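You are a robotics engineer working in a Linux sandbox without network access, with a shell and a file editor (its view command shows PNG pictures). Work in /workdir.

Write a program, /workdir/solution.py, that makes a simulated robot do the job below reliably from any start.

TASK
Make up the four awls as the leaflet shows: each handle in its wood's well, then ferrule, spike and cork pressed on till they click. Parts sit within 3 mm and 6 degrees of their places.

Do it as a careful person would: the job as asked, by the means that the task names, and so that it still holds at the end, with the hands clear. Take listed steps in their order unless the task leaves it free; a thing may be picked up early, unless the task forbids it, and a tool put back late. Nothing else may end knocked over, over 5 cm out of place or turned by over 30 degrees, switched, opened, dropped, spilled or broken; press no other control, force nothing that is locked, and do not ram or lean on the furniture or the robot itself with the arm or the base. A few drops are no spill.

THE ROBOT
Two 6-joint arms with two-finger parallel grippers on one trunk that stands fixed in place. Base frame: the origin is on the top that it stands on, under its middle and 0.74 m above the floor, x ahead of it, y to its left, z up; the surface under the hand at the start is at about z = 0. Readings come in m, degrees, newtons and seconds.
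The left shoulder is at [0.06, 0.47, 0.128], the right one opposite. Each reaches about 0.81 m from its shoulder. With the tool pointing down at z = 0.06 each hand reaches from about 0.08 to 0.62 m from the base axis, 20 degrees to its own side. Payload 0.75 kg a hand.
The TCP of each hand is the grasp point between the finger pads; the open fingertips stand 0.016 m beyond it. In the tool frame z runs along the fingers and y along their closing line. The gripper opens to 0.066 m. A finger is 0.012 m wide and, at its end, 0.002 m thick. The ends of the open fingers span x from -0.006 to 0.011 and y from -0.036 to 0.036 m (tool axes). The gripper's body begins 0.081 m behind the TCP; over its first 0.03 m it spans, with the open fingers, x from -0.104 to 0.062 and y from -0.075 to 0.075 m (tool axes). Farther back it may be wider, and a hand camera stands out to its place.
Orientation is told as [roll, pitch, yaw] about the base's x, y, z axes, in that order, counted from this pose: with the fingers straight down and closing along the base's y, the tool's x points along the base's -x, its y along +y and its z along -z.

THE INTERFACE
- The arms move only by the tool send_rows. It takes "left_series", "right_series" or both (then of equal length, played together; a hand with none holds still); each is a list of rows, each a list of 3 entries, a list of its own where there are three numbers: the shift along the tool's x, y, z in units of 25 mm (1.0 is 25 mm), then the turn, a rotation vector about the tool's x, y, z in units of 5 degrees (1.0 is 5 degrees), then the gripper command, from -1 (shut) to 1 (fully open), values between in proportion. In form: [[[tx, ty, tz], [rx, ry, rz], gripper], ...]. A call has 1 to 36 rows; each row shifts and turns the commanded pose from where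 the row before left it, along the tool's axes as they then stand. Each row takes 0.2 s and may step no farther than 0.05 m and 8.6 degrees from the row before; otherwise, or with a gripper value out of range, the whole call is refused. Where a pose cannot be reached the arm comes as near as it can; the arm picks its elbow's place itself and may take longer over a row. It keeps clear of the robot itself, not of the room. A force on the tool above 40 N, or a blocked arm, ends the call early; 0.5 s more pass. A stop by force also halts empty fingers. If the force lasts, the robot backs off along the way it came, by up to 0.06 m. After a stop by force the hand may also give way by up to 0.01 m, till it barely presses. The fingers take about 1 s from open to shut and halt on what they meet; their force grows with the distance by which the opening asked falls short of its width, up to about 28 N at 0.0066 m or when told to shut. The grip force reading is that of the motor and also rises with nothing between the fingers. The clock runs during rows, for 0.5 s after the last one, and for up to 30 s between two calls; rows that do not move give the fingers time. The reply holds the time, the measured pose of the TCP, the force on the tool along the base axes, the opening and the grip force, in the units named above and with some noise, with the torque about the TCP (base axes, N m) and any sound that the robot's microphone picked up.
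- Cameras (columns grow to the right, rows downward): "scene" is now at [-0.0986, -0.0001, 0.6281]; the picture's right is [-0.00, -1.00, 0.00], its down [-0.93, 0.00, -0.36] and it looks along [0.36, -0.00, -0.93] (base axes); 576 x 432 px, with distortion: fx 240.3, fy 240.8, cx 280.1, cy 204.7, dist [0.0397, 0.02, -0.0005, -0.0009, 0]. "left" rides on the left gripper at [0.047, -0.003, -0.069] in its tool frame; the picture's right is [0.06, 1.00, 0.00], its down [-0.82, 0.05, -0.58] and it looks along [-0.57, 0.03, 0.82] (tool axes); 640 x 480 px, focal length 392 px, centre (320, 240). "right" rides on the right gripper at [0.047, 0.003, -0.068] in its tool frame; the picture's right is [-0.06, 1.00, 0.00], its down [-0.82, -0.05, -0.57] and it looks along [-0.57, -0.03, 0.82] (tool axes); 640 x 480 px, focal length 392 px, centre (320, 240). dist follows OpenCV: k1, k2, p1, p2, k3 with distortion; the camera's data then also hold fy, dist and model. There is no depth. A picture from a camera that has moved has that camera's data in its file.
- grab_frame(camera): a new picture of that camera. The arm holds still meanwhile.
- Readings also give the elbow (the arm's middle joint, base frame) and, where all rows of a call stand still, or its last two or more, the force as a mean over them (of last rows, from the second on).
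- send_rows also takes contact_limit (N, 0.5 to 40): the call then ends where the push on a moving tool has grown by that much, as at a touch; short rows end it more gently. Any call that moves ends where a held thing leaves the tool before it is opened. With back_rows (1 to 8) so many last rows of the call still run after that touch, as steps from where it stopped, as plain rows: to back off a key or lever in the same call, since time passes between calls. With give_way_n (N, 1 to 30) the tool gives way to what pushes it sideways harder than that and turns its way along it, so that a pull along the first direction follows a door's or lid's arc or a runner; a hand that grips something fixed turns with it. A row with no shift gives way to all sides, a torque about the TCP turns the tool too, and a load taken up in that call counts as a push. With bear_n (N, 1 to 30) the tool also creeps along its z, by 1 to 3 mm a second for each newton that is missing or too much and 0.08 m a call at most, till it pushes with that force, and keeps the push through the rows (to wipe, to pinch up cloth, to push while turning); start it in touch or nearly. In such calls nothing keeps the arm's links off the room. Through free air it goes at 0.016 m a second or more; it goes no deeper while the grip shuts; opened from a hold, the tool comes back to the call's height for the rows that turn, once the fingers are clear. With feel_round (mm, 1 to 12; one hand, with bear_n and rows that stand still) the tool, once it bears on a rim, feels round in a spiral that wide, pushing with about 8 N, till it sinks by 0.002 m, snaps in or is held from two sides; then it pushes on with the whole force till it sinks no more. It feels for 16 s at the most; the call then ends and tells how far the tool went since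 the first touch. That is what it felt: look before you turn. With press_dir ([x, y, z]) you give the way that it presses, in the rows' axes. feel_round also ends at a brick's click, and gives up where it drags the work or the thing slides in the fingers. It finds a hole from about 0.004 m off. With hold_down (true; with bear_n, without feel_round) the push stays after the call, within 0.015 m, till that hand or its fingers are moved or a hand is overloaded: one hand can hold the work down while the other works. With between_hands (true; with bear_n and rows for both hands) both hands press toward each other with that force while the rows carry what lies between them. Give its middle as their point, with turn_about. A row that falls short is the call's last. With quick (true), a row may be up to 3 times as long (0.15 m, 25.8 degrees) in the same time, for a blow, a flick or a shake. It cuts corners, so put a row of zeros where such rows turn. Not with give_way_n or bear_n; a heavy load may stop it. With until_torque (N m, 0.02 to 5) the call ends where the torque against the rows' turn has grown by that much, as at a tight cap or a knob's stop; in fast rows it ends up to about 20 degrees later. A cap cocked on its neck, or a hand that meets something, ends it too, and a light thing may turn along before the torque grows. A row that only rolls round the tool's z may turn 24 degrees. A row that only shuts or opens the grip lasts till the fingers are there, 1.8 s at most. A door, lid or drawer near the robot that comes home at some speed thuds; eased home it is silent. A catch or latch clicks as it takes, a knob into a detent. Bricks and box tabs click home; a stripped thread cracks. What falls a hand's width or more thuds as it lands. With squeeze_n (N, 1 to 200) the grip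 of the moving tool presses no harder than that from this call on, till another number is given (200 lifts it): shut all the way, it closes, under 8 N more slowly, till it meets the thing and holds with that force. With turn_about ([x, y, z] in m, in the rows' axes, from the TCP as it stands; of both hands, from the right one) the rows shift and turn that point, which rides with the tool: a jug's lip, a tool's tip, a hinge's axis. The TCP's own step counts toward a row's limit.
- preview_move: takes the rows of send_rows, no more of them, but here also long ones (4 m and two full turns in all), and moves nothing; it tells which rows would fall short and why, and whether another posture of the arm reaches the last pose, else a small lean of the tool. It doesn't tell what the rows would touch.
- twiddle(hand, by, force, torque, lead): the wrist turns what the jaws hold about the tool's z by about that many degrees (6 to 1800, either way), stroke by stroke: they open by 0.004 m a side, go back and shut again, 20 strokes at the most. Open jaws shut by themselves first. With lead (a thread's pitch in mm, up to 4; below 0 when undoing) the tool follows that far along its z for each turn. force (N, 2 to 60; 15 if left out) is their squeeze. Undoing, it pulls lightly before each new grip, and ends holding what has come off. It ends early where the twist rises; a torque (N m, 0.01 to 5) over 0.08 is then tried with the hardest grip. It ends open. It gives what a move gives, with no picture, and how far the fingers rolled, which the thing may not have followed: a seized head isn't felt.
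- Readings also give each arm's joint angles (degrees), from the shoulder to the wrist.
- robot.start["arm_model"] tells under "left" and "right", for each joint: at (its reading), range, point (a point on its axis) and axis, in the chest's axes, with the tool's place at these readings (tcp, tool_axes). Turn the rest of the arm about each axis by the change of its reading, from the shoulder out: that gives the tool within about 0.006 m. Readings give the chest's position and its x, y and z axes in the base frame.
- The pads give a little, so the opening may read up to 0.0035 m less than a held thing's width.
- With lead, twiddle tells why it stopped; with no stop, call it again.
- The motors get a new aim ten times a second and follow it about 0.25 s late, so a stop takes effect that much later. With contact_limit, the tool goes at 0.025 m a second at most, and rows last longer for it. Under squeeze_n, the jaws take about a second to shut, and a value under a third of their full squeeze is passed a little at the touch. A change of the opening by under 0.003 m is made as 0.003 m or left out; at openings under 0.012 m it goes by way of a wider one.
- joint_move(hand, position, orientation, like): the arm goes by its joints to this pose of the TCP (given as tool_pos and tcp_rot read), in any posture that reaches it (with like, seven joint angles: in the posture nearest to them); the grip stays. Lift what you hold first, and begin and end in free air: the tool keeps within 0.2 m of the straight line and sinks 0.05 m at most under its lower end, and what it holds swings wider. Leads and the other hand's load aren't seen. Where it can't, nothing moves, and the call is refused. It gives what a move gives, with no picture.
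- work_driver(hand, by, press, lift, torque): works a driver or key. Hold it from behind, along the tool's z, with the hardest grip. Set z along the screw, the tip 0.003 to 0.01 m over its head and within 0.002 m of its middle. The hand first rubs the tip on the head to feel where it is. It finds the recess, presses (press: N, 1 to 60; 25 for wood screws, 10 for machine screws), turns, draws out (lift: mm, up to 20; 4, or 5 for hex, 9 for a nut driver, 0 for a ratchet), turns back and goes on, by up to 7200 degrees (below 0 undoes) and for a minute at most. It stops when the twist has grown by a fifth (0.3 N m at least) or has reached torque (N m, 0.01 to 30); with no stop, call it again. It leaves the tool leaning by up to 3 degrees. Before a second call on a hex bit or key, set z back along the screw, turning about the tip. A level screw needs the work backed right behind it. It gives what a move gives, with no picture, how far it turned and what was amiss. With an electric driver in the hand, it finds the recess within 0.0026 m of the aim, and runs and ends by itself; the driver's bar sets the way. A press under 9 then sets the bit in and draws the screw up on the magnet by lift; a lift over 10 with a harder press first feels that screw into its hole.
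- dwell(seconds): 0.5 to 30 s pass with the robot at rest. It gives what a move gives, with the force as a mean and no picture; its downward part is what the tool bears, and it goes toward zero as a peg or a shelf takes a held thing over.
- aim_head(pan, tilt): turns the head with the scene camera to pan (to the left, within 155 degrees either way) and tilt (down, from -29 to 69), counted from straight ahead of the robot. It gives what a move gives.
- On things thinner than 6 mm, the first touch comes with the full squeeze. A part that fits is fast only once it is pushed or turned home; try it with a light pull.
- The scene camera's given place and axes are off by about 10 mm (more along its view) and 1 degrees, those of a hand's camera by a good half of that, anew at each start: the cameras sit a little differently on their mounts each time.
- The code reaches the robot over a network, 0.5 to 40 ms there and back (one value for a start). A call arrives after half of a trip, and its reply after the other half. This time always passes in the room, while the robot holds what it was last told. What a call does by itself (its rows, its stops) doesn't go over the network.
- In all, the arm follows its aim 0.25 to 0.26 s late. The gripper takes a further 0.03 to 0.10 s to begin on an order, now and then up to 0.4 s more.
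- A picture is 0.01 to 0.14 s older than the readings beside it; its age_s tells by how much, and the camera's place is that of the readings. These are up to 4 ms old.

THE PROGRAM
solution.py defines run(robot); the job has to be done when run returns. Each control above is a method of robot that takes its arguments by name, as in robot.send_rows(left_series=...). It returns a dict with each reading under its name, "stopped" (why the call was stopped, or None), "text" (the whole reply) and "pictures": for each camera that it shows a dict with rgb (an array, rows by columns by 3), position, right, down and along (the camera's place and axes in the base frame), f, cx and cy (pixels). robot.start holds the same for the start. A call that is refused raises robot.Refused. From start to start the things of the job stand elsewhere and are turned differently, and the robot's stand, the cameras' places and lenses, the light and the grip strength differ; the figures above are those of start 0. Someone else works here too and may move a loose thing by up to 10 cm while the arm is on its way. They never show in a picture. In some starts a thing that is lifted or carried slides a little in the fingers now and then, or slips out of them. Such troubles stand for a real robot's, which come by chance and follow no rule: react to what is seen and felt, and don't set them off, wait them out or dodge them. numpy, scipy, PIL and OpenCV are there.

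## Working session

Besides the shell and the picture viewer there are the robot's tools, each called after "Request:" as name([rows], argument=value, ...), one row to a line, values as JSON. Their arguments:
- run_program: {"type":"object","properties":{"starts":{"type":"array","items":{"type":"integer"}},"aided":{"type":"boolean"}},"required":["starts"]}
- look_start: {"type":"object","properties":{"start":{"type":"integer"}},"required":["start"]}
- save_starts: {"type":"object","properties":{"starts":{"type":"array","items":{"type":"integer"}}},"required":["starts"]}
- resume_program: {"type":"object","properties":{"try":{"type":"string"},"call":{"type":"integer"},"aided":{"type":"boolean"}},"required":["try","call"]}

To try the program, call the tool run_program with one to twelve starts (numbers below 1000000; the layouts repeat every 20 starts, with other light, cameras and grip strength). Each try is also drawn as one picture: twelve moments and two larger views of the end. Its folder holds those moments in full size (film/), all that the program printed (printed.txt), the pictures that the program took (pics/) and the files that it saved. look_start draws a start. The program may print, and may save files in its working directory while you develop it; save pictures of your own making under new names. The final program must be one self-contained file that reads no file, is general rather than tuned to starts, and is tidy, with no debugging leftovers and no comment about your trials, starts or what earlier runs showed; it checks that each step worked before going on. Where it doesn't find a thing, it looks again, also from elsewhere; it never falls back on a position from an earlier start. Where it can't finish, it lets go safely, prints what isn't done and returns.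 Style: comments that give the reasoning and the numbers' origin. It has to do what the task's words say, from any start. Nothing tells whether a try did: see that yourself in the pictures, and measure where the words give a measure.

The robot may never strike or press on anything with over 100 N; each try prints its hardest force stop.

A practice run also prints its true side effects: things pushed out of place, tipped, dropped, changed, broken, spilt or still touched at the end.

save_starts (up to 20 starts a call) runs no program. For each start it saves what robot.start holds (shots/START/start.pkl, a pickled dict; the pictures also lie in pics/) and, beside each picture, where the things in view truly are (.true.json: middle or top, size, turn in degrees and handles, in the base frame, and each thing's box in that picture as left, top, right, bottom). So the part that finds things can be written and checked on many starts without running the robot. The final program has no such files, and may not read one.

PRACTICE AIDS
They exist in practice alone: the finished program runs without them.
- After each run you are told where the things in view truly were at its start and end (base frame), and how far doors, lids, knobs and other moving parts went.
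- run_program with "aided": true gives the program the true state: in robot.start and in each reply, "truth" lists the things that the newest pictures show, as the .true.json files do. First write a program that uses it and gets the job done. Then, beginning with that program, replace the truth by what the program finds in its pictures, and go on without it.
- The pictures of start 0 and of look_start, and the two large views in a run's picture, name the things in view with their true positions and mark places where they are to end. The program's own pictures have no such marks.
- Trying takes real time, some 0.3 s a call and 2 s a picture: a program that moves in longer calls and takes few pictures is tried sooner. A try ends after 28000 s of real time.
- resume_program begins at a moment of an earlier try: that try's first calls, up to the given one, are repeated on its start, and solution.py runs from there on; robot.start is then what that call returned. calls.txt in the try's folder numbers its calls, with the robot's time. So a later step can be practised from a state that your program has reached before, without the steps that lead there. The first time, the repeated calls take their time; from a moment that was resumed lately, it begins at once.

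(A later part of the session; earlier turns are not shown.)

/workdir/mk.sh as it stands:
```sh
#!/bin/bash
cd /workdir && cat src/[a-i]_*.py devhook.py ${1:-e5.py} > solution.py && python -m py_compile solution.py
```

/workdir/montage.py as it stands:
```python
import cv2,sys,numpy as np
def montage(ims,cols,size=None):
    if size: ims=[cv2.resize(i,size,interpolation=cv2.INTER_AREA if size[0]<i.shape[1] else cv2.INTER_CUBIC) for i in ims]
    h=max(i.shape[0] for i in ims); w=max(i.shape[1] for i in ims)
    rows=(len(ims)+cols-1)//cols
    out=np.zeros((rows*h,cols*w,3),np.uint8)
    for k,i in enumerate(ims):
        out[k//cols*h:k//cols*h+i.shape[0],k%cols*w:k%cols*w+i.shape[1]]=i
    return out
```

View /workdir/runs/053_start171/film.png

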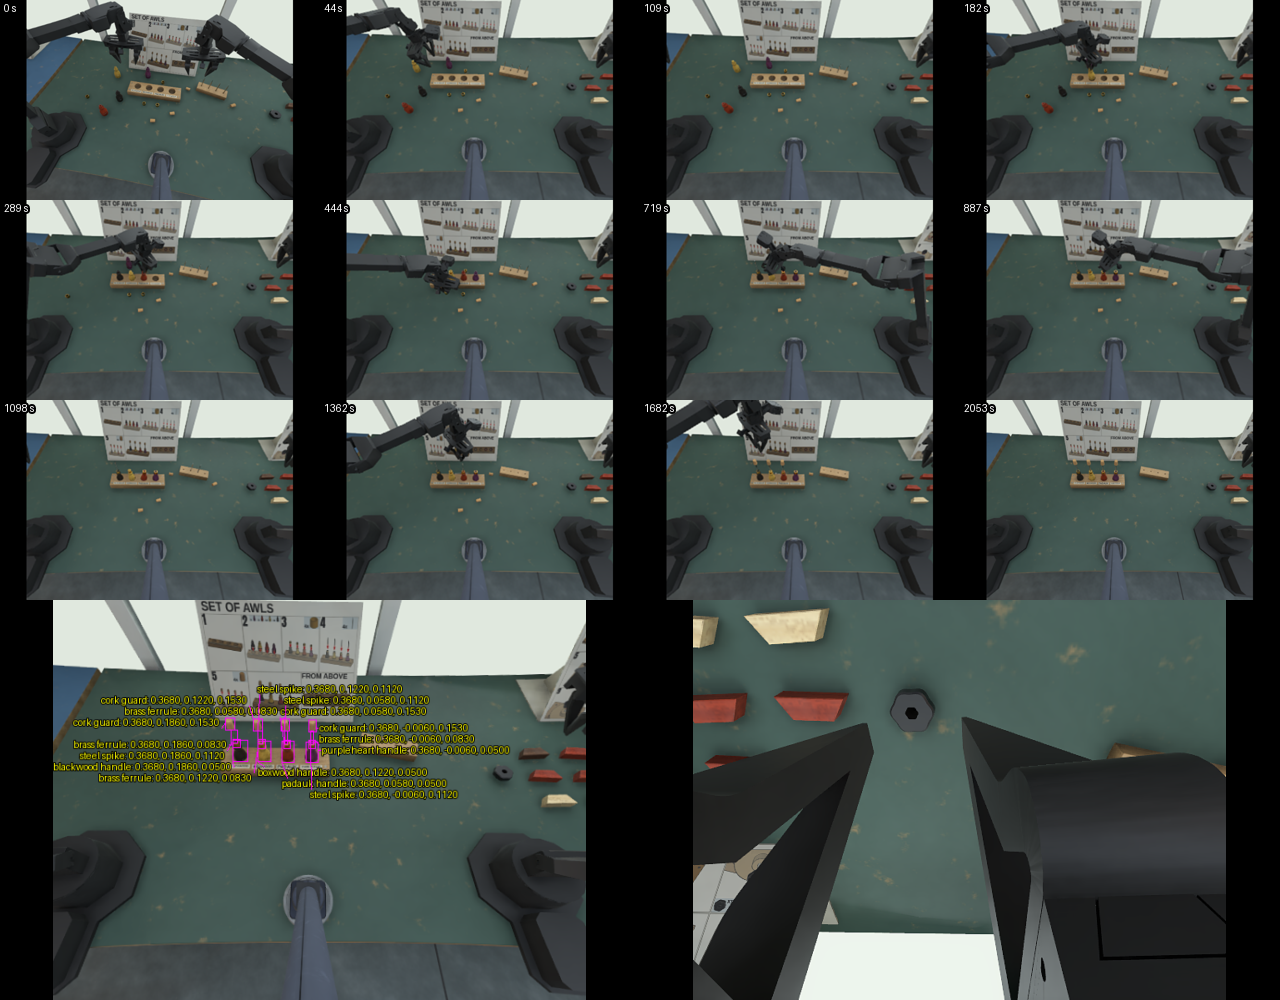

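```bash
cd /workdir && cp solution.py old/final_2003.py; ls runs/053_start171 runs/053_start171/film; ls runs/053_start171/pics | grep png | wc -l; ls runs/053_start171/pics | grep png | tr '\n' ' ' | cut -c1-3500; head -3 runs/053_start171/calls.txt
```

```text
runs/053_start171:
calls.txt
film
film.png
pics
printed.txt
solution.py

runs/053_start171/film:
00_0s.png
01_44s.png
02_109s.png
03_182s.png
04_289s.png
05_444s.png
06_719s.png
07_887s.png
08_1098s.png
09_1362s.png
10_1682s.png
11_2053s.png
259
000_left.png 000_right.png 000_scene.png 010_scene.png 014_left.png 017_left.png 021_left.png 024_left.png 028_left.png 032_left.png 036_left.png 039_left.png 043_left.png 049_right.png 051_right.png 055_right.png 059_right.png 062_right.png 066_right.png 069_right.png 073_right.png 076_right.png 081_left.png 086_right.png 092_left.png 095_left.png 099_left.png 1005_left.png 1009_left.png 1011_left.png 1021_left.png 1025_left.png 1027_left.png 1035_left.png 1040_right.png 1042_right.png 104_right.png 1050_right.png 1054_right.png 1056_right.png 1059_right.png 1067_right.png 1071_left.png 1073_left.png 107_right.png 1085_left.png 1089_right.png 1091_right.png 1096_right.png 1099_right.png 1101_right.png 1113_left.png 1115_left.png 1121_left.png 1125_left.png 1127_left.png 112_left.png 1130_left.png 1138_left.png 1143_right.png 1145_right.png 114_left.png 1155_right.png 1159_left.png 1162_left.png 1165_left.png 1168_left.png 120_left.png 124_left.png 126_left.png 133_left.png 142_left.png 146_left.png 148_left.png 154_left.png 157_left.png 159_left.png 165_left.png 175_left.png 178_left.png 181_left.png 186_left.png 190_left.png 192_left.png 194_left.png 197_left.png 207_left.png 210_left.png 213_left.png 218_left.png 221_left.png 224_left.png 228_left.png 237_left.png 240_left.png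 242_left.png 248_left.png 251_left.png 253_left.png 256_left.png 265_left.png 268_left.png 270_left.png 289_left.png 292_left.png 294_left.png 301_left.png 304_left.png 306_left.png 309_left.png 318_left.png 321_left.png 323_left.png 338_left.png 341_left.png 343_left.png 348_left.png 351_left.png 354_left.png 357_left.png 365_left.png 368_left.png 370_left.png 385_left.png 388_left.png 391_left.png 397_left.png 400_left.png 402_left.png 406_left.png 414_left.png 417_left.png 419_left.png 436_left.png 440_right.png 442_right.png 449_right.png 452_right.png 454_right.png 456_right.png 460_right.png 469_right.png 473_left.png 475_left.png 485_left.png 490_right.png 492_right.png 497_right.png 500_right.png 502_right.png 508_right.png 516_right.png 522_right.png 524_right.png 526_right.png 528_right.png 533_right.png 546_right.png 548_right.png 555_right.png 557_right.png 559_right.png 561_right.png 567_right.png 569_right.png 575_right.png 587_right.png 589_right.png 593_right.png 595_right.png 598_right.png 602_right.png 604_right.png 608_right.png 610_right.png 612_right.png 614_right.png 619_right.png 621_right.png 629_right.png 631_right.png 633_right.png 635_right.png 641_right.png 650_right.png 654_left.png 660_left.png 662_left.png 668_left.png 673_left.png 679_left.png 684_left.png 689_right.png 691_right.png 697_right.png 700_right.png 702_right.png 707_right.png 715_right.png 720_left.png 722_left.png 733_left.png 737_right.png 739_right.png 745_right.png 748_right.png 756_right.png 758_right.png 765_right.png 774_right.png 777_right.png 779_right.png 785_right.png 789_right.png 791_right.png 797_right.png 800_right.png 802_right.png 809_right.png 817_right.png 821_left.png 824_left.png 833_left.png 836_left.png 838_left.png 853_right.png 855_right.png 862_right.png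 865_right.png 867_right.png 870_right.png 878_right.png 882_left.png 884_left.png 893_left.png 897_right.png 900_right.png 907_right.png 911_right.png 913_right.png 916_right.png 924_right.png 928_left.png 930_left.png 939_left.png 943_left.png 945_left.png 950_left.png 954_left.png 956_left.png 962_left.png 970_left.png 973_left.png 975_left.png 986_left.png 989_left.png 993_left.png 996_le
1 2.6 s send_rows
2 3.3 s joint_move
3 6.2 s send_rows
```

```bash
cd /workdir && cat > /tmp/m.py <<'E'
import cv2,glob,sys,numpy as np,re
from montage import *
d='runs/%s/pics/'%sys.argv[1]; a,b=int(sys.argv[2]),int(sys.argv[3]); ims=[]
fs=sorted((int(f.split('/')[-1].split('_')[0]),f) for f in glob.glob(d+'*.png'))
for n,f in fs:
    if a<=n<=b:
        im=cv2.imread(f)[::-1,::-1]; im=np.clip(im*min(2.5,215/np.percentile(im,95)),0,255).astype('u1')[20:460,170:470].copy(); im=cv2.resize(im,None,fx=.75,fy=.75,interpolation=cv2.INTER_AREA)
        cv2.putText(im,'%d%s'%(n,f.split('_')[-1][0]),(5,20),0,0.6,(0,0,255),2); ims.append(im)
cv2.imwrite('v/m.png',montage(ims,7)); print(len(ims))
E
./py /tmp/m.py 053_start171 490 598
```

```text
26
```

View /workdir/v/m.png

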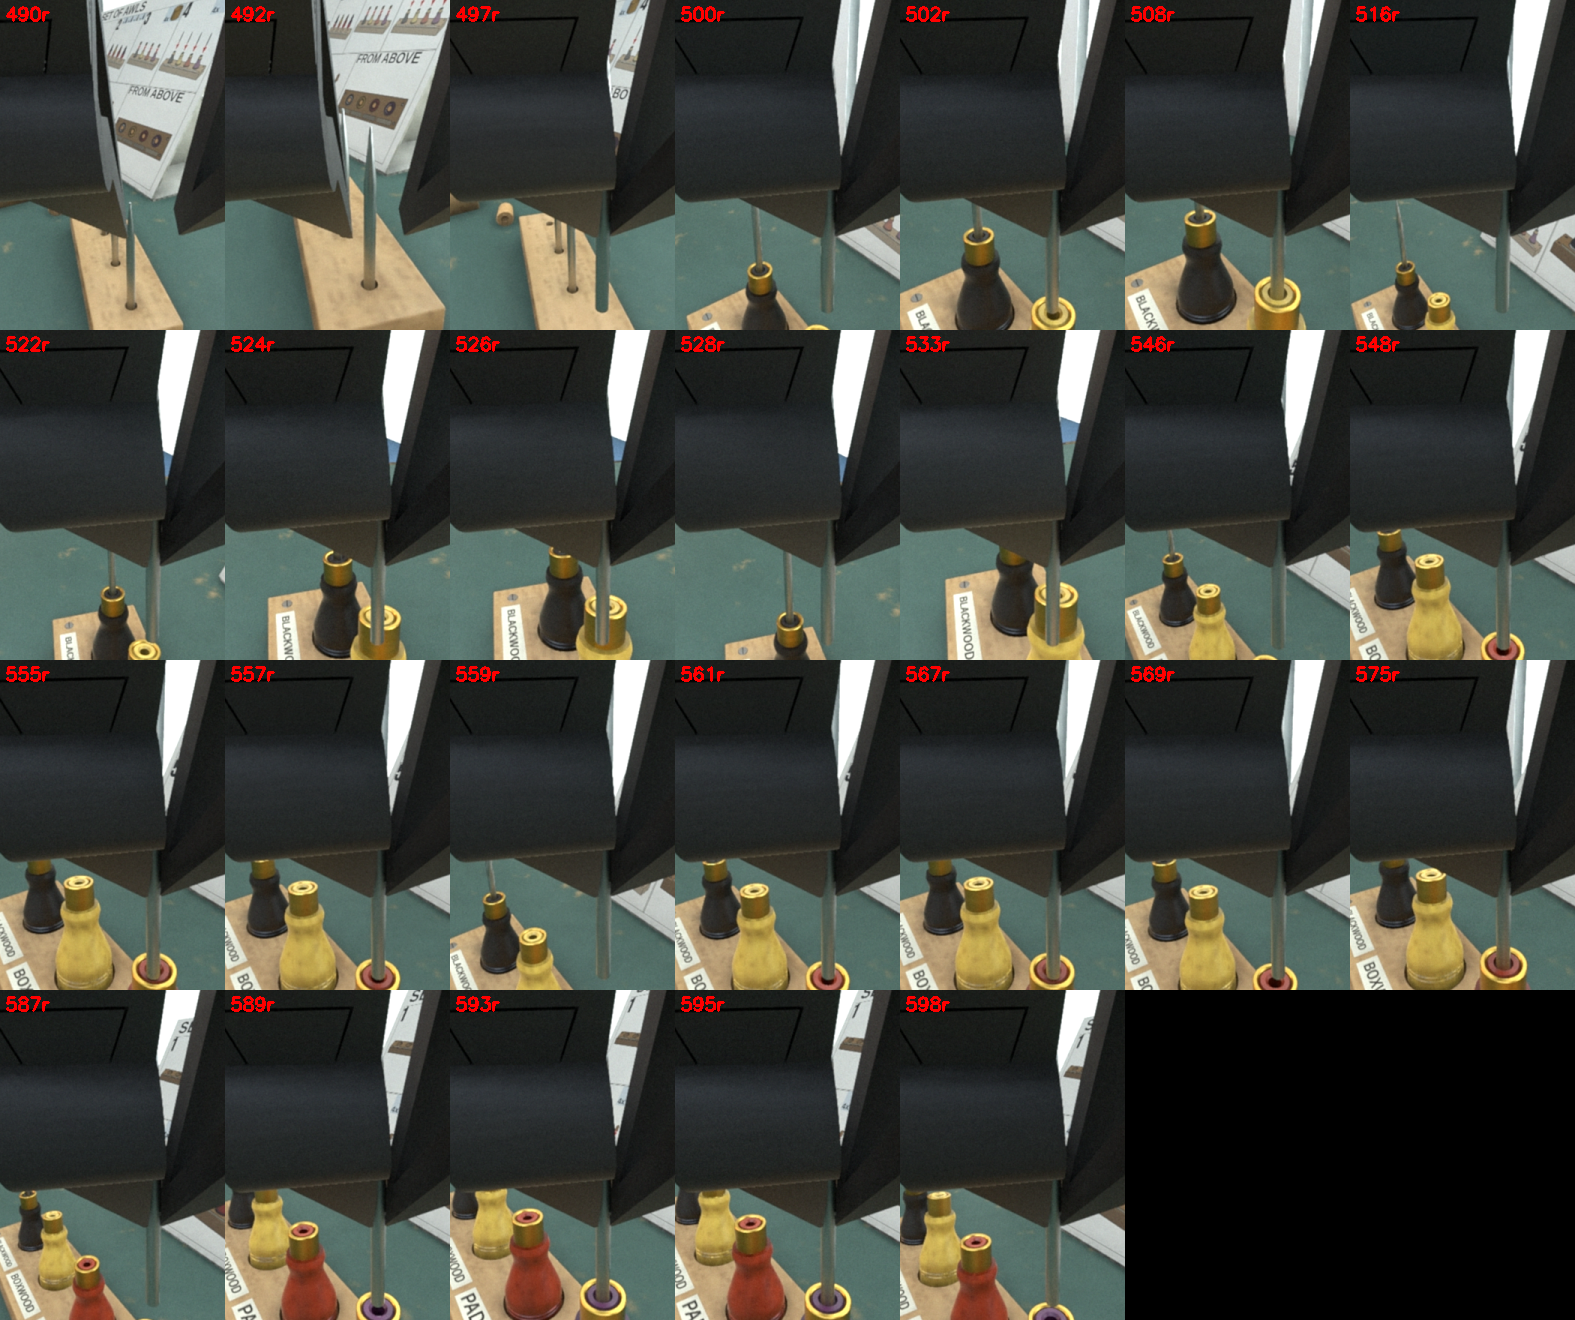

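```bash
cd /workdir && ./mk.sh && tail -2 solution.py
```

```text
def run(robot):
    dev_run(robot, lambda job: job.run())
```

Request:
run_program(starts=[171,191,211,231], aided=true)

```text
start 171: the program ran to its end; ended at 1511 s after 820 calls; force stops 0; side effects: none; picture: runs/054_start171/film.png
truly, at the start (base frame, m): blackwood handle middle [0.282, 0.265, 0.04], turned 5.0 degrees; boxwood handle middle [0.442, 0.331, 0.04], turned 98.0 degrees; padauk handle middle [0.189, 0.314, 0.04], turned 84.0 degrees; purpleheart handle middle [0.473, 0.15, 0.04], turned 1.0 degrees; brass ferrule middle [0.277, 0.132, 0.007], turned -159.0 degrees; steel spike middle [0.439, -0.165, 0.052], turned 75.0 degrees; cork guard middle [0.19, 0.069, 0.008], turned -79.0 degrees; brass ferrule middle [0.281, 0.06, 0.007], turned -95.0 degrees; steel spike middle [0.429, -0.204, 0.052], turned 75.0 degrees; cork guard middle [0.351, -0.332, 0.008], turned 118.0 degrees; brass ferrule middle [0.266, 0.441, 0.007], turned 170.0 degrees; steel spike middle [0.418, -0.243, 0.052], turned 75.0 degrees; cork guard middle [0.418, -0.095, 0.008], turned 71.0 degrees; brass ferrule middle [0.44, 0.053, 0.007], turned 105.0 degrees; steel spike middle [0.408, -0.282, 0.052], turned 75.0 degrees; cork guard middle [0.246, -0.021, 0.008], turned 107.0 degrees
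truly, at the end (base frame, m): blackwood handle middle [0.368, 0.187, 0.05], turned 11.0 degrees; boxwood handle middle [0.368, 0.122, 0.05], turned 69.0 degrees; padauk handle middle [0.368, 0.058, 0.05], turned 86.0 degrees; purpleheart handle middle [0.368, -0.006, 0.05], turned -25.0 degrees; brass ferrule middle [0.368, 0.187, 0.083], turned 178.0 degrees; steel spike middle [0.368, 0.187, 0.112], turned 177.0 degrees; cork guard middle [0.368, -0.006, 0.153], turned -50.0 degrees; brass ferrule middle [0.368, 0.058, 0.083], turned -146.0 degrees; steel spike middle [0.368, -0.006, 0.112], turned 103.0 degrees; cork guard middle [0.368, 0.058, 0.153], turned -162.0 degrees; brass ferrule middle [0.368, 0.122, 0.083], turned 132.0 degrees; steel spike middle [0.368, 0.058, 0.112], turned 105.0 degrees; cork guard middle [0.368, 0.187, 0.153], turned 51.0 degrees; brass ferrule middle [0.368, -0.006, 0.083], turned 167.0 degrees; steel spike middle [0.368, 0.122, 0.112], turned 74.0 degrees; cork guard middle [0.368, 0.122, 0.153], turned 153.0 degrees

start 191: the program ran to its end; ended at 1464 s after 804 calls; force stops 0; side effects: none; picture: runs/054_start191/film.png
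truly, at the start (base frame, m): blackwood handle middle [0.282, 0.265, 0.04], turned 5.0 degrees; boxwood handle middle [0.442, 0.33, 0.04], turned 98.0 degrees; padauk handle middle [0.189, 0.314, 0.04], turned 84.0 degrees; purpleheart handle middle [0.473, 0.15, 0.04], turned 1.0 degrees; brass ferrule middle [0.277, 0.132, 0.007], turned -159.0 degrees; steel spike middle [0.439, -0.166, 0.052], turned 75.0 degrees; cork guard middle [0.19, 0.069, 0.008], turned -79.0 degrees; brass ferrule middle [0.281, 0.06, 0.007], turned -95.0 degrees; steel spike middle [0.428, -0.204, 0.052], turned 75.0 degrees; cork guard middle [0.35, -0.332, 0.008], turned 118.0 degrees; brass ferrule middle [0.266, 0.441, 0.007], turned 170.0 degrees; steel spike middle [0.418, -0.243, 0.052], turned 75.0 degrees; cork guard middle [0.418, -0.095, 0.008], turned 71.0 degrees; brass ferrule middle [0.44, 0.053, 0.007], turned 105.0 degrees; steel spike middle [0.408, -0.282, 0.052], turned 75.0 degrees; cork guard middle [0.246, -0.021, 0.008], turned 107.0 degrees
truly, at the end (base frame, m): blackwood handle middle [0.368, 0.186, 0.05], turned 6.0 degrees; boxwood handle middle [0.368, 0.122, 0.05], turned 70.0 degrees; padauk handle middle [0.368, 0.058, 0.05], turned 84.0 degrees; purpleheart handle middle [0.368, -0.006, 0.05], turned -27.0 degrees; brass ferrule middle [0.368, 0.058, 0.083], turned 174.0 degrees; steel spike middle [0.368, 0.186, 0.112], turned 170.0 degrees; cork guard middle [0.368, -0.006, 0.153], turned -48.0 degrees; brass ferrule middle [0.368, 0.186, 0.083], turned -127.0 degrees; steel spike middle [0.368, -0.006, 0.112], turned 102.0 degrees; cork guard middle [0.368, 0.058, 0.153], turned -90.0 degrees; brass ferrule middle [0.368, 0.122, 0.083],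 turned 128.0 degrees; steel spike middle [0.368, 0.058, 0.112], turned 97.0 degrees; cork guard middle [0.368, 0.122, 0.153], turned -160.0 degrees; brass ferrule middle [0.368, -0.006, 0.083], turned 173.0 degrees; steel spike middle [0.368, 0.122, 0.112], turned 73.0 degrees; cork guard middle [0.368, 0.186, 0.153], turned 47.0 degrees

start 211: the program ran to its end; ended at 1466 s after 794 calls; force stops 0; side effects: none; picture: runs/054_start211/film.png
truly, at the start (base frame, m): blackwood handle middle [0.282, 0.265, 0.04], turned 5.0 degrees; boxwood handle middle [0.442, 0.33, 0.04], turned 98.0 degrees; padauk handle middle [0.189, 0.314, 0.04], turned 84.0 degrees; purpleheart handle middle [0.473, 0.15, 0.04], turned 1.0 degrees; brass ferrule middle [0.277, 0.132, 0.007], turned -159.0 degrees; steel spike middle [0.439, -0.166, 0.052], turned 75.0 degrees; cork guard middle [0.19, 0.069, 0.008], turned -79.0 degrees; brass ferrule middle [0.281, 0.06, 0.007], turned -95.0 degrees; steel spike middle [0.428, -0.204, 0.052], turned 75.0 degrees; cork guard middle [0.35, -0.332, 0.008], turned 118.0 degrees; brass ferrule middle [0.266, 0.441, 0.007], turned 170.0 degrees; steel spike middle [0.418, -0.243, 0.052], turned 75.0 degrees; cork guard middle [0.418, -0.095, 0.008], turned 71.0 degrees; brass ferrule middle [0.44, 0.053, 0.007], turned 105.0 degrees; steel spike middle [0.408, -0.282, 0.052], turned 75.0 degrees; cork guard middle [0.246, -0.021, 0.008], turned 107.0 degrees
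truly, at the end (base frame, m): blackwood handle middle [0.368, 0.186, 0.05], turned 9.0 degrees; boxwood handle middle [0.368, 0.122, 0.05], turned 69.0 degrees; padauk handle middle [0.368, 0.058, 0.05], turned 94.0 degrees; purpleheart handle middle [0.368, -0.006, 0.05], turned -27.0 degrees; brass ferrule middle [0.368, 0.058, 0.083], turned 169.0 degrees; steel spike middle [0.368, 0.186, 0.112], turned 169.0 degrees; cork guard middle [0.368, -0.006, 0.153], turned -61.0 degrees; brass ferrule middle [0.368, -0.006, 0.083], turned -153.0 degrees; steel spike middle [0.368, -0.006, 0.112], turned 102.0 degrees; cork guard middle [0.368, 0.058, 0.153], turned -87.0 degrees; brass ferrule middle [0.368, 0.122, 0.083], turned 130.0 degrees; steel spike middle [0.368, 0.058, 0.112], turned 112.0 degrees; cork guard middle [0.368, 0.122, 0.153], turned -161.0 degrees; brass ferrule middle [0.368, 0.186, 0.083], turned -176.0 degrees; steel spike middle [0.368, 0.122, 0.112], turned 74.0 degrees; cork guard middle [0.368, 0.186, 0.153], turned 56.0 degrees

start 231: the program ran to its end; ended at 1488 s after 797 calls; force stops 0; side effects: none; picture: runs/054_start231/film.png
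truly, at the start (base frame, m): blackwood handle middle [0.282, 0.265, 0.04], turned 5.0 degrees; boxwood handle middle [0.442, 0.33, 0.04], turned 98.0 degrees; padauk handle middle [0.189, 0.314, 0.04], turned 84.0 degrees; purpleheart handle middle [0.473, 0.15, 0.04], turned 1.0 degrees; brass ferrule middle [0.277, 0.132, 0.007], turned -159.0 degrees; steel spike middle [0.439, -0.166, 0.052], turned 75.0 degrees; cork guard middle [0.19, 0.069, 0.008], turned -79.0 degrees; brass ferrule middle [0.281, 0.06, 0.007], turned -95.0 degrees; steel spike middle [0.428, -0.204, 0.052], turned 75.0 degrees; cork guard middle [0.35, -0.332, 0.008], turned 118.0 degrees; brass ferrule middle [0.266, 0.441, 0.007], turned 170.0 degrees; steel spike middle [0.418, -0.243, 0.052], turned 75.0 degrees; cork guard middle [0.418, -0.095, 0.008], turned 71.0 degrees; brass ferrule middle [0.44, 0.053, 0.007], turned 105.0 degrees; steel spike middle [0.408, -0.282, 0.052], turned 75.0 degrees; cork guard middle [0.246, -0.021, 0.008], turned 107.0 degrees
truly, at the end (base frame, m): blackwood handle middle [0.368, 0.186, 0.05], turned 7.0 degrees; boxwood handle middle [0.368, 0.122, 0.05], turned 72.0 degrees; padauk handle middle [0.368, 0.058, 0.05], turned 81.0 degrees; purpleheart handle middle [0.368, -0.006, 0.05], turned -18.0 degrees; brass ferrule middle [0.368, 0.058, 0.083], turned 175.0 degrees; steel spike middle [0.368, 0.186, 0.112], turned 172.0 degrees; cork guard middle [0.368, -0.006, 0.153], turned -54.0 degrees; brass ferrule middle [0.368, 0.186, 0.083], turned -118.0 degrees; steel spike middle [0.368, -0.006, 0.112], turned 102.0 degrees; cork guard middle [0.368, 0.058, 0.153], turned -159.0 degrees; brass ferrule middle [0.368, 0.122, 0.083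], turned 130.0 degrees; steel spike middle [0.368, 0.058, 0.112], turned 104.0 degrees; cork guard middle [0.368, 0.186, 0.153], turned 50.0 degrees; brass ferrule middle [0.368, -0.006, 0.083], turned 174.0 degrees; steel spike middle [0.368, 0.122, 0.112], turned 66.0 degrees; cork guard middle [0.368, 0.122, 0.153], turned 154.0 degrees
```

```bash
cd /workdir && ls && cmp final_copy.py old/final_2003.py && wc -l old/final_2003.py solution.py && ls runs 2>/dev/null | tail -8; cat mkfinal.sh
```

```text
__pycache__
allT.pkl
an.py
band.pkl
calfits.pkl
census.py
cmpf.py
cview.py
dev.py
devhook.py
dips.py
e1.py
e10.py
e11.py
e12.py
e13.py
e2.py
e3.py
e4.py
e5.py
e6.py
e7.py
e8.py
e9.py
ed.py
final_copy.py
fing.pkl
fingerpics.pkl
head.txt
heard.py
holds0.pkl
holds1.pkl
holdsN0.pkl
holdsN1.pkl
lg.sh
lint.py
map.py
mk.sh
mkfinal.sh
mkres.sh
montage.py
old
p1.py
p10.py
p11.py
p2.py
p3.py
p4.py
p5.py
p6.py
p7.py
p8.py
p9.py
pics
plot.py
pv.py
py
pz.py
rackfit.pkl
racks.pkl
runs
sb.sh
sb2.sh
sheet.py
shots
solution.py
src
start0
t_band.py
t_band2.py
t_band3.py
t_band4.py
t_blk.py
t_c16.py
t_click.py
t_cmd.py
t_colour.py
t_det.py
t_f2.py
t_fall.py
t_h.py
t_hold.py
t_hold2.py
t_hold3.py
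t_hold4.py
t_hold5.py
t_hold6.py
t_hold7.py
t_hold8.py
t_holdN.py
t_j.py
t_j2.py
t_j3.py
t_j4.py
t_j5.py
t_label.py
t_p2.py
t_p3.py
t_palm.py
t_plan.py
t_rel.py
t_slide.py
t_surv.py
t_surv2.py
t_surv3.py
t_tilt.py
t_time.py
t_tr.py
t_vac.py
t_wedge.py
t_x.py
tail.txt
top0.py
top1.py
v
vis0.py
  2392 old/final_2003.py
  2503 solution.py
  4895 total
053_start172
053_start173
053_start174
053_start175
054_start171
054_start191
054_start211
054_start231
#!/bin/bash
cd /workdir && cat head.txt src/[a-i]_*.py tail.txt | grep -v '#D$' > solution.py && python -m py_compile solution.py && python lint.py && cp solution.py final_copy.py
```

```bash
cd /workdir && ./mkfinal.sh; cmp solution.py old/final_2003.py && echo same; cat lg.sh; grep -n "Setback\|All four\|Not done" runs/053_start171/printed.txt | head -30; ls runs/054_start171
```

```text
unused ['BOX_EDGES', 'run']
unused methods []
odd attrs []
same
#!/bin/bash
awk -F'[][]' "\$2>=$2 && \$2<=$3" runs/$1/printed.txt | grep -v "${4:- slid \|look \|approach}" | cut -c1-140
1:Setback: the spike did not come to rest in its place
3:Setback: the spike slid in the fingers
4:Setback: the spike did not come to rest in its place
5:Setback: the spike did not come to rest in its place
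6:Setback: a pose was beyond the joints' limits
7:Setback: an awl did not stand upright
8:Setback: the spike was not seen
9:Setback: an awl did not stand upright
10:Setback: the spike was not seen
11:Setback: the spike was not seen
12:Setback: an awl did not stand upright
13:Setback: the fingers missed the spike
14:Setback: the spike was not seen
15:All four awls are made up.
calls.txt
checks.pkl
film
film.png
log.pkl
o0012.png
o0014.png
o0017.png
o0020.png
o0023.png
o0026.png
o0029.png
o0032.png
o0035.png
o0040.png
o0042.png
o0045.png
o0048.png
o0051.png
o0054.png
o0057.png
o0060.png
o0063.png
o0067.png
o0071.png
o0075.png
o0078.png
o0081.png
o0085.png
o0088.png
o0092.png
o0094.png
o0099.png
o0102.png
o0104.png
o0110.png
o0118.png
o0121.png
o0123.png
o0129.png
o0132.png
o0134.png
o0139.png
o0148.png
o0151.png
o0153.png
o0158.png
o0161.png
o0163.png
o0166.png
o0175.png
o0178.png
o0180.png
o0185.png
o0188.png
o0190.png
o0194.png
o0202.png
o0205.png
o0207.png
o0212.png
o0215.png
o0217.png
o0221.png
o0228.png
o0231.png
o0233.png
o0248.png
o0251.png
o0253.png
o0258.png
o0261.png
o0263.png
o0267.png
o0275.png
o0278.png
o0280.png
o0295.png
o0298.png
o0300.png
o0306.png
o0309.png
o0311.png
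o0316.png
o0319.png
o0321.png
o0326.png
o0334.png
o0337.png
o0339.png
o0355.png
o0358.png
o0360.png
o0367.png
o0370.png
o0372.png
o0378.png
o0385.png
o0388.png
o0390.png
o0405.png
o0409.png
o0411.png
o0418.png
o0421.png
o0423.png
o0425.png
o0427.png
o0430.png
o0438.png
o0442.png
o0444.png
o0452.png
o0456.png
o0458.png
o0465.png
o0468.png
o0470.png
o0475.png
o0482.png
o0486.png
o0488.png
o0497.png
o0501.png
o0503.png
o0508.png
o0511.png
o0513.png
o0516.png
o0524.png
o0528.png
o0530.png
o0541.png
o0545.png
o0547.png
o0552.png
o0555.png
o0557.png
o0562.png
o0570.png
o0573.png
o0575.png
o0582.png
o0588.png
o0590.png
o0599.png
o0603.png
o0605.png
o0611.png
o0615.png
o0617.png
o0621.png
o0629.png
o0634.png
o0636.png
o0645.png
o0649.png
o0651.png
o0656.png
o0660.png
o0662.png
o0668.png
o0676.png
o0680.png
o0682.png
o0693.png
o0696.png
o0698.png
o0704.png
o0708.png
o0710.png
o0714.png
o0722.png
o0725.png
o0727.png
o0737.png
o0741.png
o0743.png
o0748.png
o0751.png
o0753.png
o0763.png
o0765.png
o0771.png
o0775.png
o0777.png
o0783.png
o0791.png
o0794.png
o0796.png
o0806.png
o0809.png
o0812.png
o0815.png
o0818.png
pics
printed.txt
solution.py
```

```bash
cd /workdir && wc -l src/*.py && grep -n "^def \|^class \|^    def " src/*.py | awk -F: '{print $1":"$2": "$3}' | cut -c1-130
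```

```text
   102 src/a_geom.py
    42 src/b_chain.py
   426 src/c_vision.py
   278 src/d_arm.py
   130 src/e_room.py
   394 src/f_find.py
   390 src/g_bench.py
   286 src/h_plan.py
   369 src/i_job.py
  2417 total
src/a_geom.py:19: class Setback(Exception)
src/a_geom.py:25: def length(v)
src/a_geom.py:29: def unit(v)
src/a_geom.py:33: def turn(rotvec)
src/a_geom.py:37: def about(axis, angle)
src/a_geom.py:47: def pose(p=(0, 0, 0), R=np.eye(3))
src/a_geom.py:53: def inverse(T)
src/a_geom.py:58: def apply(T, points)
src/a_geom.py:63: def shifted(T, d)
src/a_geom.py:67: def nudged(T, twist)
src/a_geom.py:72: def twist_to(A, B)
src/a_geom.py:77: def angle_between(a, b)
src/a_geom.py:81: def rotation_onto(a, b)
src/a_geom.py:86: def nearest_rotation(M)
src/a_geom.py:91: def heading(azimuth)
src/a_geom.py:95: def azimuth_of(v)
src/a_geom.py:99: def attitude(azimuth, lean)
src/b_chain.py:5: class Chain
src/b_chain.py:9:     def __init__(self, model, chest)
src/b_chain.py:14:     def frames(self, q)
src/b_chain.py:22:     def forward(self, q)
src/b_chain.py:26:     def jacobian(self, q, point)
src/b_chain.py:33:     def solve(self, T)
src/c_vision.py:5: def segment(a, b, count, lo=0.05, hi=0.95)
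src/c_vision.py:11: def circle(centre, radius, count)
src/c_vision.py:16: class Convex
src/c_vision.py:19:     def __init__(self, corners)
src/c_vision.py:23:     def distance(self, points)
src/c_vision.py:27:     def hides(self, eye, points)
src/c_vision.py:35: class Turned
src/c_vision.py:39:     def __init__(self, profile, trust, finest=0.4 * MM)
src/c_vision.py:61:     def lowest(self, T)
src/c_vision.py:65:     def outline(self, eye)
src/c_vision.py:94:     def hides(self, eye, points)
src/c_vision.py:112: class Compound
src/c_vision.py:115:     def __init__(self, solids)
src/c_vision.py:118:     def hides(self, eye, points)
src/c_vision.py:122: class Edged(Compound)
src/c_vision.py:128:     def __init__(self, edges, solids)
src/c_vision.py:133:     def outline(self, eye)
src/c_vision.py:137: def box_corners(lo, hi)
src/c_vision.py:141: def rectangle(lo, hi, z, spacing)
src/c_vision.py:155: def rack_shape()
src/c_vision.py:164: def finger_shape(opening)
src/c_vision.py:216: class Body
src/c_vision.py:219:     def __init__(self, shape, T, parent=None)
src/c_vision.py:224:     def world(self)
src/c_vision.py:228:     def world(self, T)
src/c_vision.py:231:     def rides_on(self, other)
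src/c_vision.py:234:     def hides(self, eye, points)
src/c_vision.py:239: def camera_pose(shot)
src/c_vision.py:243: class Picture
src/c_vision.py:246:     def __init__(self, shot, camera)
src/c_vision.py:258:     def eye(self)
src/c_vision.py:261:     def project(self, points)
src/c_vision.py:266:     def rays(self, pixels)
src/c_vision.py:270:     def on_level(self, pixels, z)
src/c_vision.py:274:     def inside(self, pixels, border=4)
src/c_vision.py:277:     def sample(self, pixels, image=None)
src/c_vision.py:282:     def silhouette(self, shape, T, corner, size)
src/c_vision.py:290:     def outline(self, body, blockers)
src/c_vision.py:307:     def edges(self, pixels, normals, steps, reach)
src/c_vision.py:325:     def gradients(self, blur)
src/c_vision.py:329:     def search(self, body, blockers, reach, variants=(None,), blur=1.5)
src/c_vision.py:360: def carry(offset)
src/c_vision.py:367: def spread(shift, tilt, axes=np.eye(3), pivot=np.zeros(3))
src/c_vision.py:380: def fit(views, free, blockers, reaches=(6, 4, 3, 2, 2))
src/d_arm.py:5: class Calibration
src/d_arm.py:16:     def __init__(self)
src/d_arm.py:20:     def begin(self, T)
src/d_arm.py:26:     def fix_rack(self)
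src/d_arm.py:30:     def update(self, arm, picture, blockers)
src/d_arm.py:56: class Arm
src/d_arm.py:66:     def __init__(self, robot, side, calibration)
src/d_arm.py:85:     def errors(self)
src/d_arm.py:89:     def mount(self)
src/d_arm.py:94:     def tool(self)
src/d_arm.py:97:     def pose_at(self, q)
src/d_arm.py:100:     def solve(self, T)
src/d_arm.py:103:     def spare(self, q)
src/d_arm.py:108:     def correct(self, T)
src/d_arm.py:115:     def take(self, reply)
src/d_arm.py:123:     def picture(self)
src/d_arm.py:136:     def find_fingers(self)
src/d_arm.py:155:     def send(self, commands, **options)
src/d_arm.py:172:     def band(q)
src/d_arm.py:179:     def follow(self, path, fine=False)
src/d_arm.py:194:     def swing(self, corners)
src/d_arm.py:204:     def slide(self, goal, step=0.008)
src/d_arm.py:216:     def trim(self, point, goal)
src/d_arm.py:225:     def feel_down(self, point, spot)
src/d_arm.py:236:     def press(self, point, force, depth)
src/d_arm.py:259:     def relax(self)
src/d_arm.py:263:     def set_opening(self, width, wait=True)
src/d_arm.py:268:     def get_in_step(self)
src/e_room.py:5: def edge_points(corners, pairs, spacing)
src/e_room.py:21: class Room
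src/e_room.py:24:     def __init__(self, arms, fixtures, parts)
src/e_room.py:28:     def solids(self)
src/e_room.py:32:     def links(arm, q)
src/e_room.py:39:     def robot_balls(self, arm, other_arm=True)
src/e_room.py:48:     def outer_points(self, arm, T, opening, load)
src/e_room.py:54:     def clearance(self, arm, q, opening, skip=(), landing=False)
src/e_room.py:81:     def route(self, arm, goal)
src/e_room.py:114:     def travel(self, arm, goal)
src/e_room.py:124:     def home(arm)
src/e_room.py:128:     def park(self, arm)
src/f_find.py:5: def props_among(bodies)
src/f_find.py:10: def ground(props, places)
src/f_find.py:22: class Kind
src/f_find.py:32:     def __init__(self, name, shape, colour, areas, balls=(), lying=None, station=0, width=0, entry=0, home=0, pi
src/f_find.py:40:     def laid(self, place, azimuth, slope)
src/f_find.py:45:     def on_side(self, place, azimuth)
src/f_find.py:48:     def toppled(self, eye, point, azimuth, props)
src/f_find.py:62:     def rests(self, picture, pixel, fallen, props, like=None)
src/f_find.py:98: class Part(Body)
src/f_find.py:101:     def __init__(self, kind, T, parent=None, wood=None)
src/f_find.py:112:     def middle(self)
src/f_find.py:116:     def slope(self)
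src/f_find.py:120:     def on_end(self)
src/f_find.py:123:     def fits(self, opening)
src/f_find.py:128:     def turned_over(self)
src/f_find.py:131:     def balls(self, T)
src/f_find.py:134:     def attach(self, parent)
src/f_find.py:138:     def settle(self, eye, props)
src/f_find.py:150:     def fit_on_table(self, picture, blockers)
src/f_find.py:182: class Backdrop
src/f_find.py:186:     def __init__(self, picture, bodies, balls, props)
src/f_find.py:212:     def window(self, shape, T, margin)
src/f_find.py:217:     def crop(self, image, corner, size)
src/f_find.py:220:     def match(self, shape, T, reach)
src/f_find.py:235:     def within(self, body)
src/f_find.py:247:     def lengthwise(self, T, blockers)
src/f_find.py:269:     def explain(self, body)
src/f_find.py:273:     def blobs(self)
src/f_find.py:285:     def in_range(places, eye)
src/f_find.py:289:     def recognise(self, kind, fallen, pixel, reach, blockers)
src/f_find.py:317:     def discover(self, options, blockers)
src/f_find.py:342: def lettering(word, size)
src/f_find.py:348: def read_labels(picture, rack, blockers)
src/f_find.py:367: def find_rack(picture)
src/g_bench.py:5: def grid(*axes)
src/g_bench.py:9: class Bench
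src/g_bench.py:12:     def __init__(self, robot)
src/g_bench.py:25:     def of_kind(self, kind)
src/g_bench.py:28:     def loose(self)
src/g_bench.py:32:     def wanting(self, kind)
src/g_bench.py:37:     def vacancies(self, kind)
src/g_bench.py:48:     def riders(self, body)
src/g_bench.py:52:     def company(self, base)
src/g_bench.py:56:     def blockers(self, arm)
src/g_bench.py:59:     def socket(self, wood)
src/g_bench.py:63:     def forget(self, part)
src/g_bench.py:74:     def draw_back(self)
src/g_bench.py:80:     def prepare(self)
src/g_bench.py:103:     def calibrate(self, arm)
src/g_bench.py:139:     def look(self, arm)
src/g_bench.py:148:     def refit(self, body, picture, arm, expected, doubt, slack=0.0, reaches=(6, 4, 3, 2, 2), least=25)
src/g_bench.py:173:     def notice(self, arm, picture, keen)
src/g_bench.py:202:     def see_leaflet(self, arm, picture)
src/g_bench.py:209:     def see_vacancies(self, arm, picture, kind)
src/g_bench.py:220:     def enter(self, new, borne_out)
src/g_bench.py:245:     def see_block(self, arm, picture, block)
src/g_bench.py:252:     def see_awl(self, arm, picture, handle)
src/g_bench.py:275:     def see_wedged(self, arm, picture, handle, upright_share)
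src/g_bench.py:290:     def see_base(self, arm, picture, base)
src/g_bench.py:293:     def see(self, arm, part, far)
src/g_bench.py:320:     def see_held(self, arm, picture)
src/g_bench.py:349:     def search(self, enough, near=None, most=45)
src/g_bench.py:372:     def views(self, arm, cells)
src/h_plan.py:18: class Stop(Body)
src/h_plan.py:21:     def __init__(self, kind, T, parent=None, final=False, wood=None, spins=SPINS)
src/h_plan.py:27:     def mouth(self)
src/h_plan.py:32: def holds(station, slants=SLANTS, point=PAD)
src/h_plan.py:38: def grips(kind)
src/h_plan.py:43: def off_ground(T, opening, part)
src/h_plan.py:49: def way_back(T)
src/h_plan.py:55: def way_in(T)
src/h_plan.py:60: class Planner
src/h_plan.py:64:     def __init__(self, bench)
src/h_plan.py:69:     def rate(self, arm, kind, stop, hold, opening, skip)
src/h_plan.py:81:     def rate_poses(self, arm, kind, stop, T, opening, skip)
src/h_plan.py:106:     def rate_stop(self, arm, part, stop, hold)
src/h_plan.py:110:     def elbow_room(self, part, spots)
src/h_plan.py:119:     def resting(self, part, off=3 * MM)
src/h_plan.py:126:     def relays(self, part, goals)
src/h_plan.py:147:     def prospects(self, parts, others, ends)
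src/h_plan.py:159:     def choose_grip(self, parts, goals, early)
src/h_plan.py:194:     def choose_stop(self, arm, ways)
src/h_plan.py:211:     def choose_pinch(self, part)
src/h_plan.py:219:     def choose_makeshift(self, part)
src/h_plan.py:236:     def choose_drag(self, part)
src/h_plan.py:267:     def choose_press(self, part)
src/i_job.py:5: class Job
src/i_job.py:9:     def __init__(self, robot)
src/i_job.py:15:     def attempt(self, arm, T)
src/i_job.py:23:     def approach(self, arm, part, T, opening, gap=0.0)
src/i_job.py:52:     def withdraw(self, arm, opening)
src/i_job.py:57:     def leave(self, arm, part)
src/i_job.py:66:     def find_again(self, arm, part)
src/i_job.py:71:     def take(self, arm, part, T, opening)
src/i_job.py:94:     def drag(self, part)
src/i_job.py:106:     def fetch(self, plan)
src/i_job.py:119:     def straighten(self)
src/i_job.py:135:     def over(self, arm, stop, height)
src/i_job.py:140:     def size_up(self, arm, base=None)
src/i_job.py:152:     def insert(self, arm, stop)
src/i_job.py:189:     def lower(self, arm, stop)
src/i_job.py:202:     def deliver(self, arm, stop, T)
src/i_job.py:225:     def press(self, part)
src/i_job.py:252:     def goals(self, kind, parts, early)
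src/i_job.py:262:     def put_down(self)
src/i_job.py:274:     def advance(self, kind, early=False)
src/i_job.py:302:     def inspect(self)
src/i_job.py:312:     def recover(self)
src/i_job.py:329:     def persist(self, step, patience)
src/i_job.py:343:     def survey(self, most)
src/i_job.py:346:     def work(self)
src/i_job.py:355:     def undone(self)
src/i_job.py:360:     def run(self)
```

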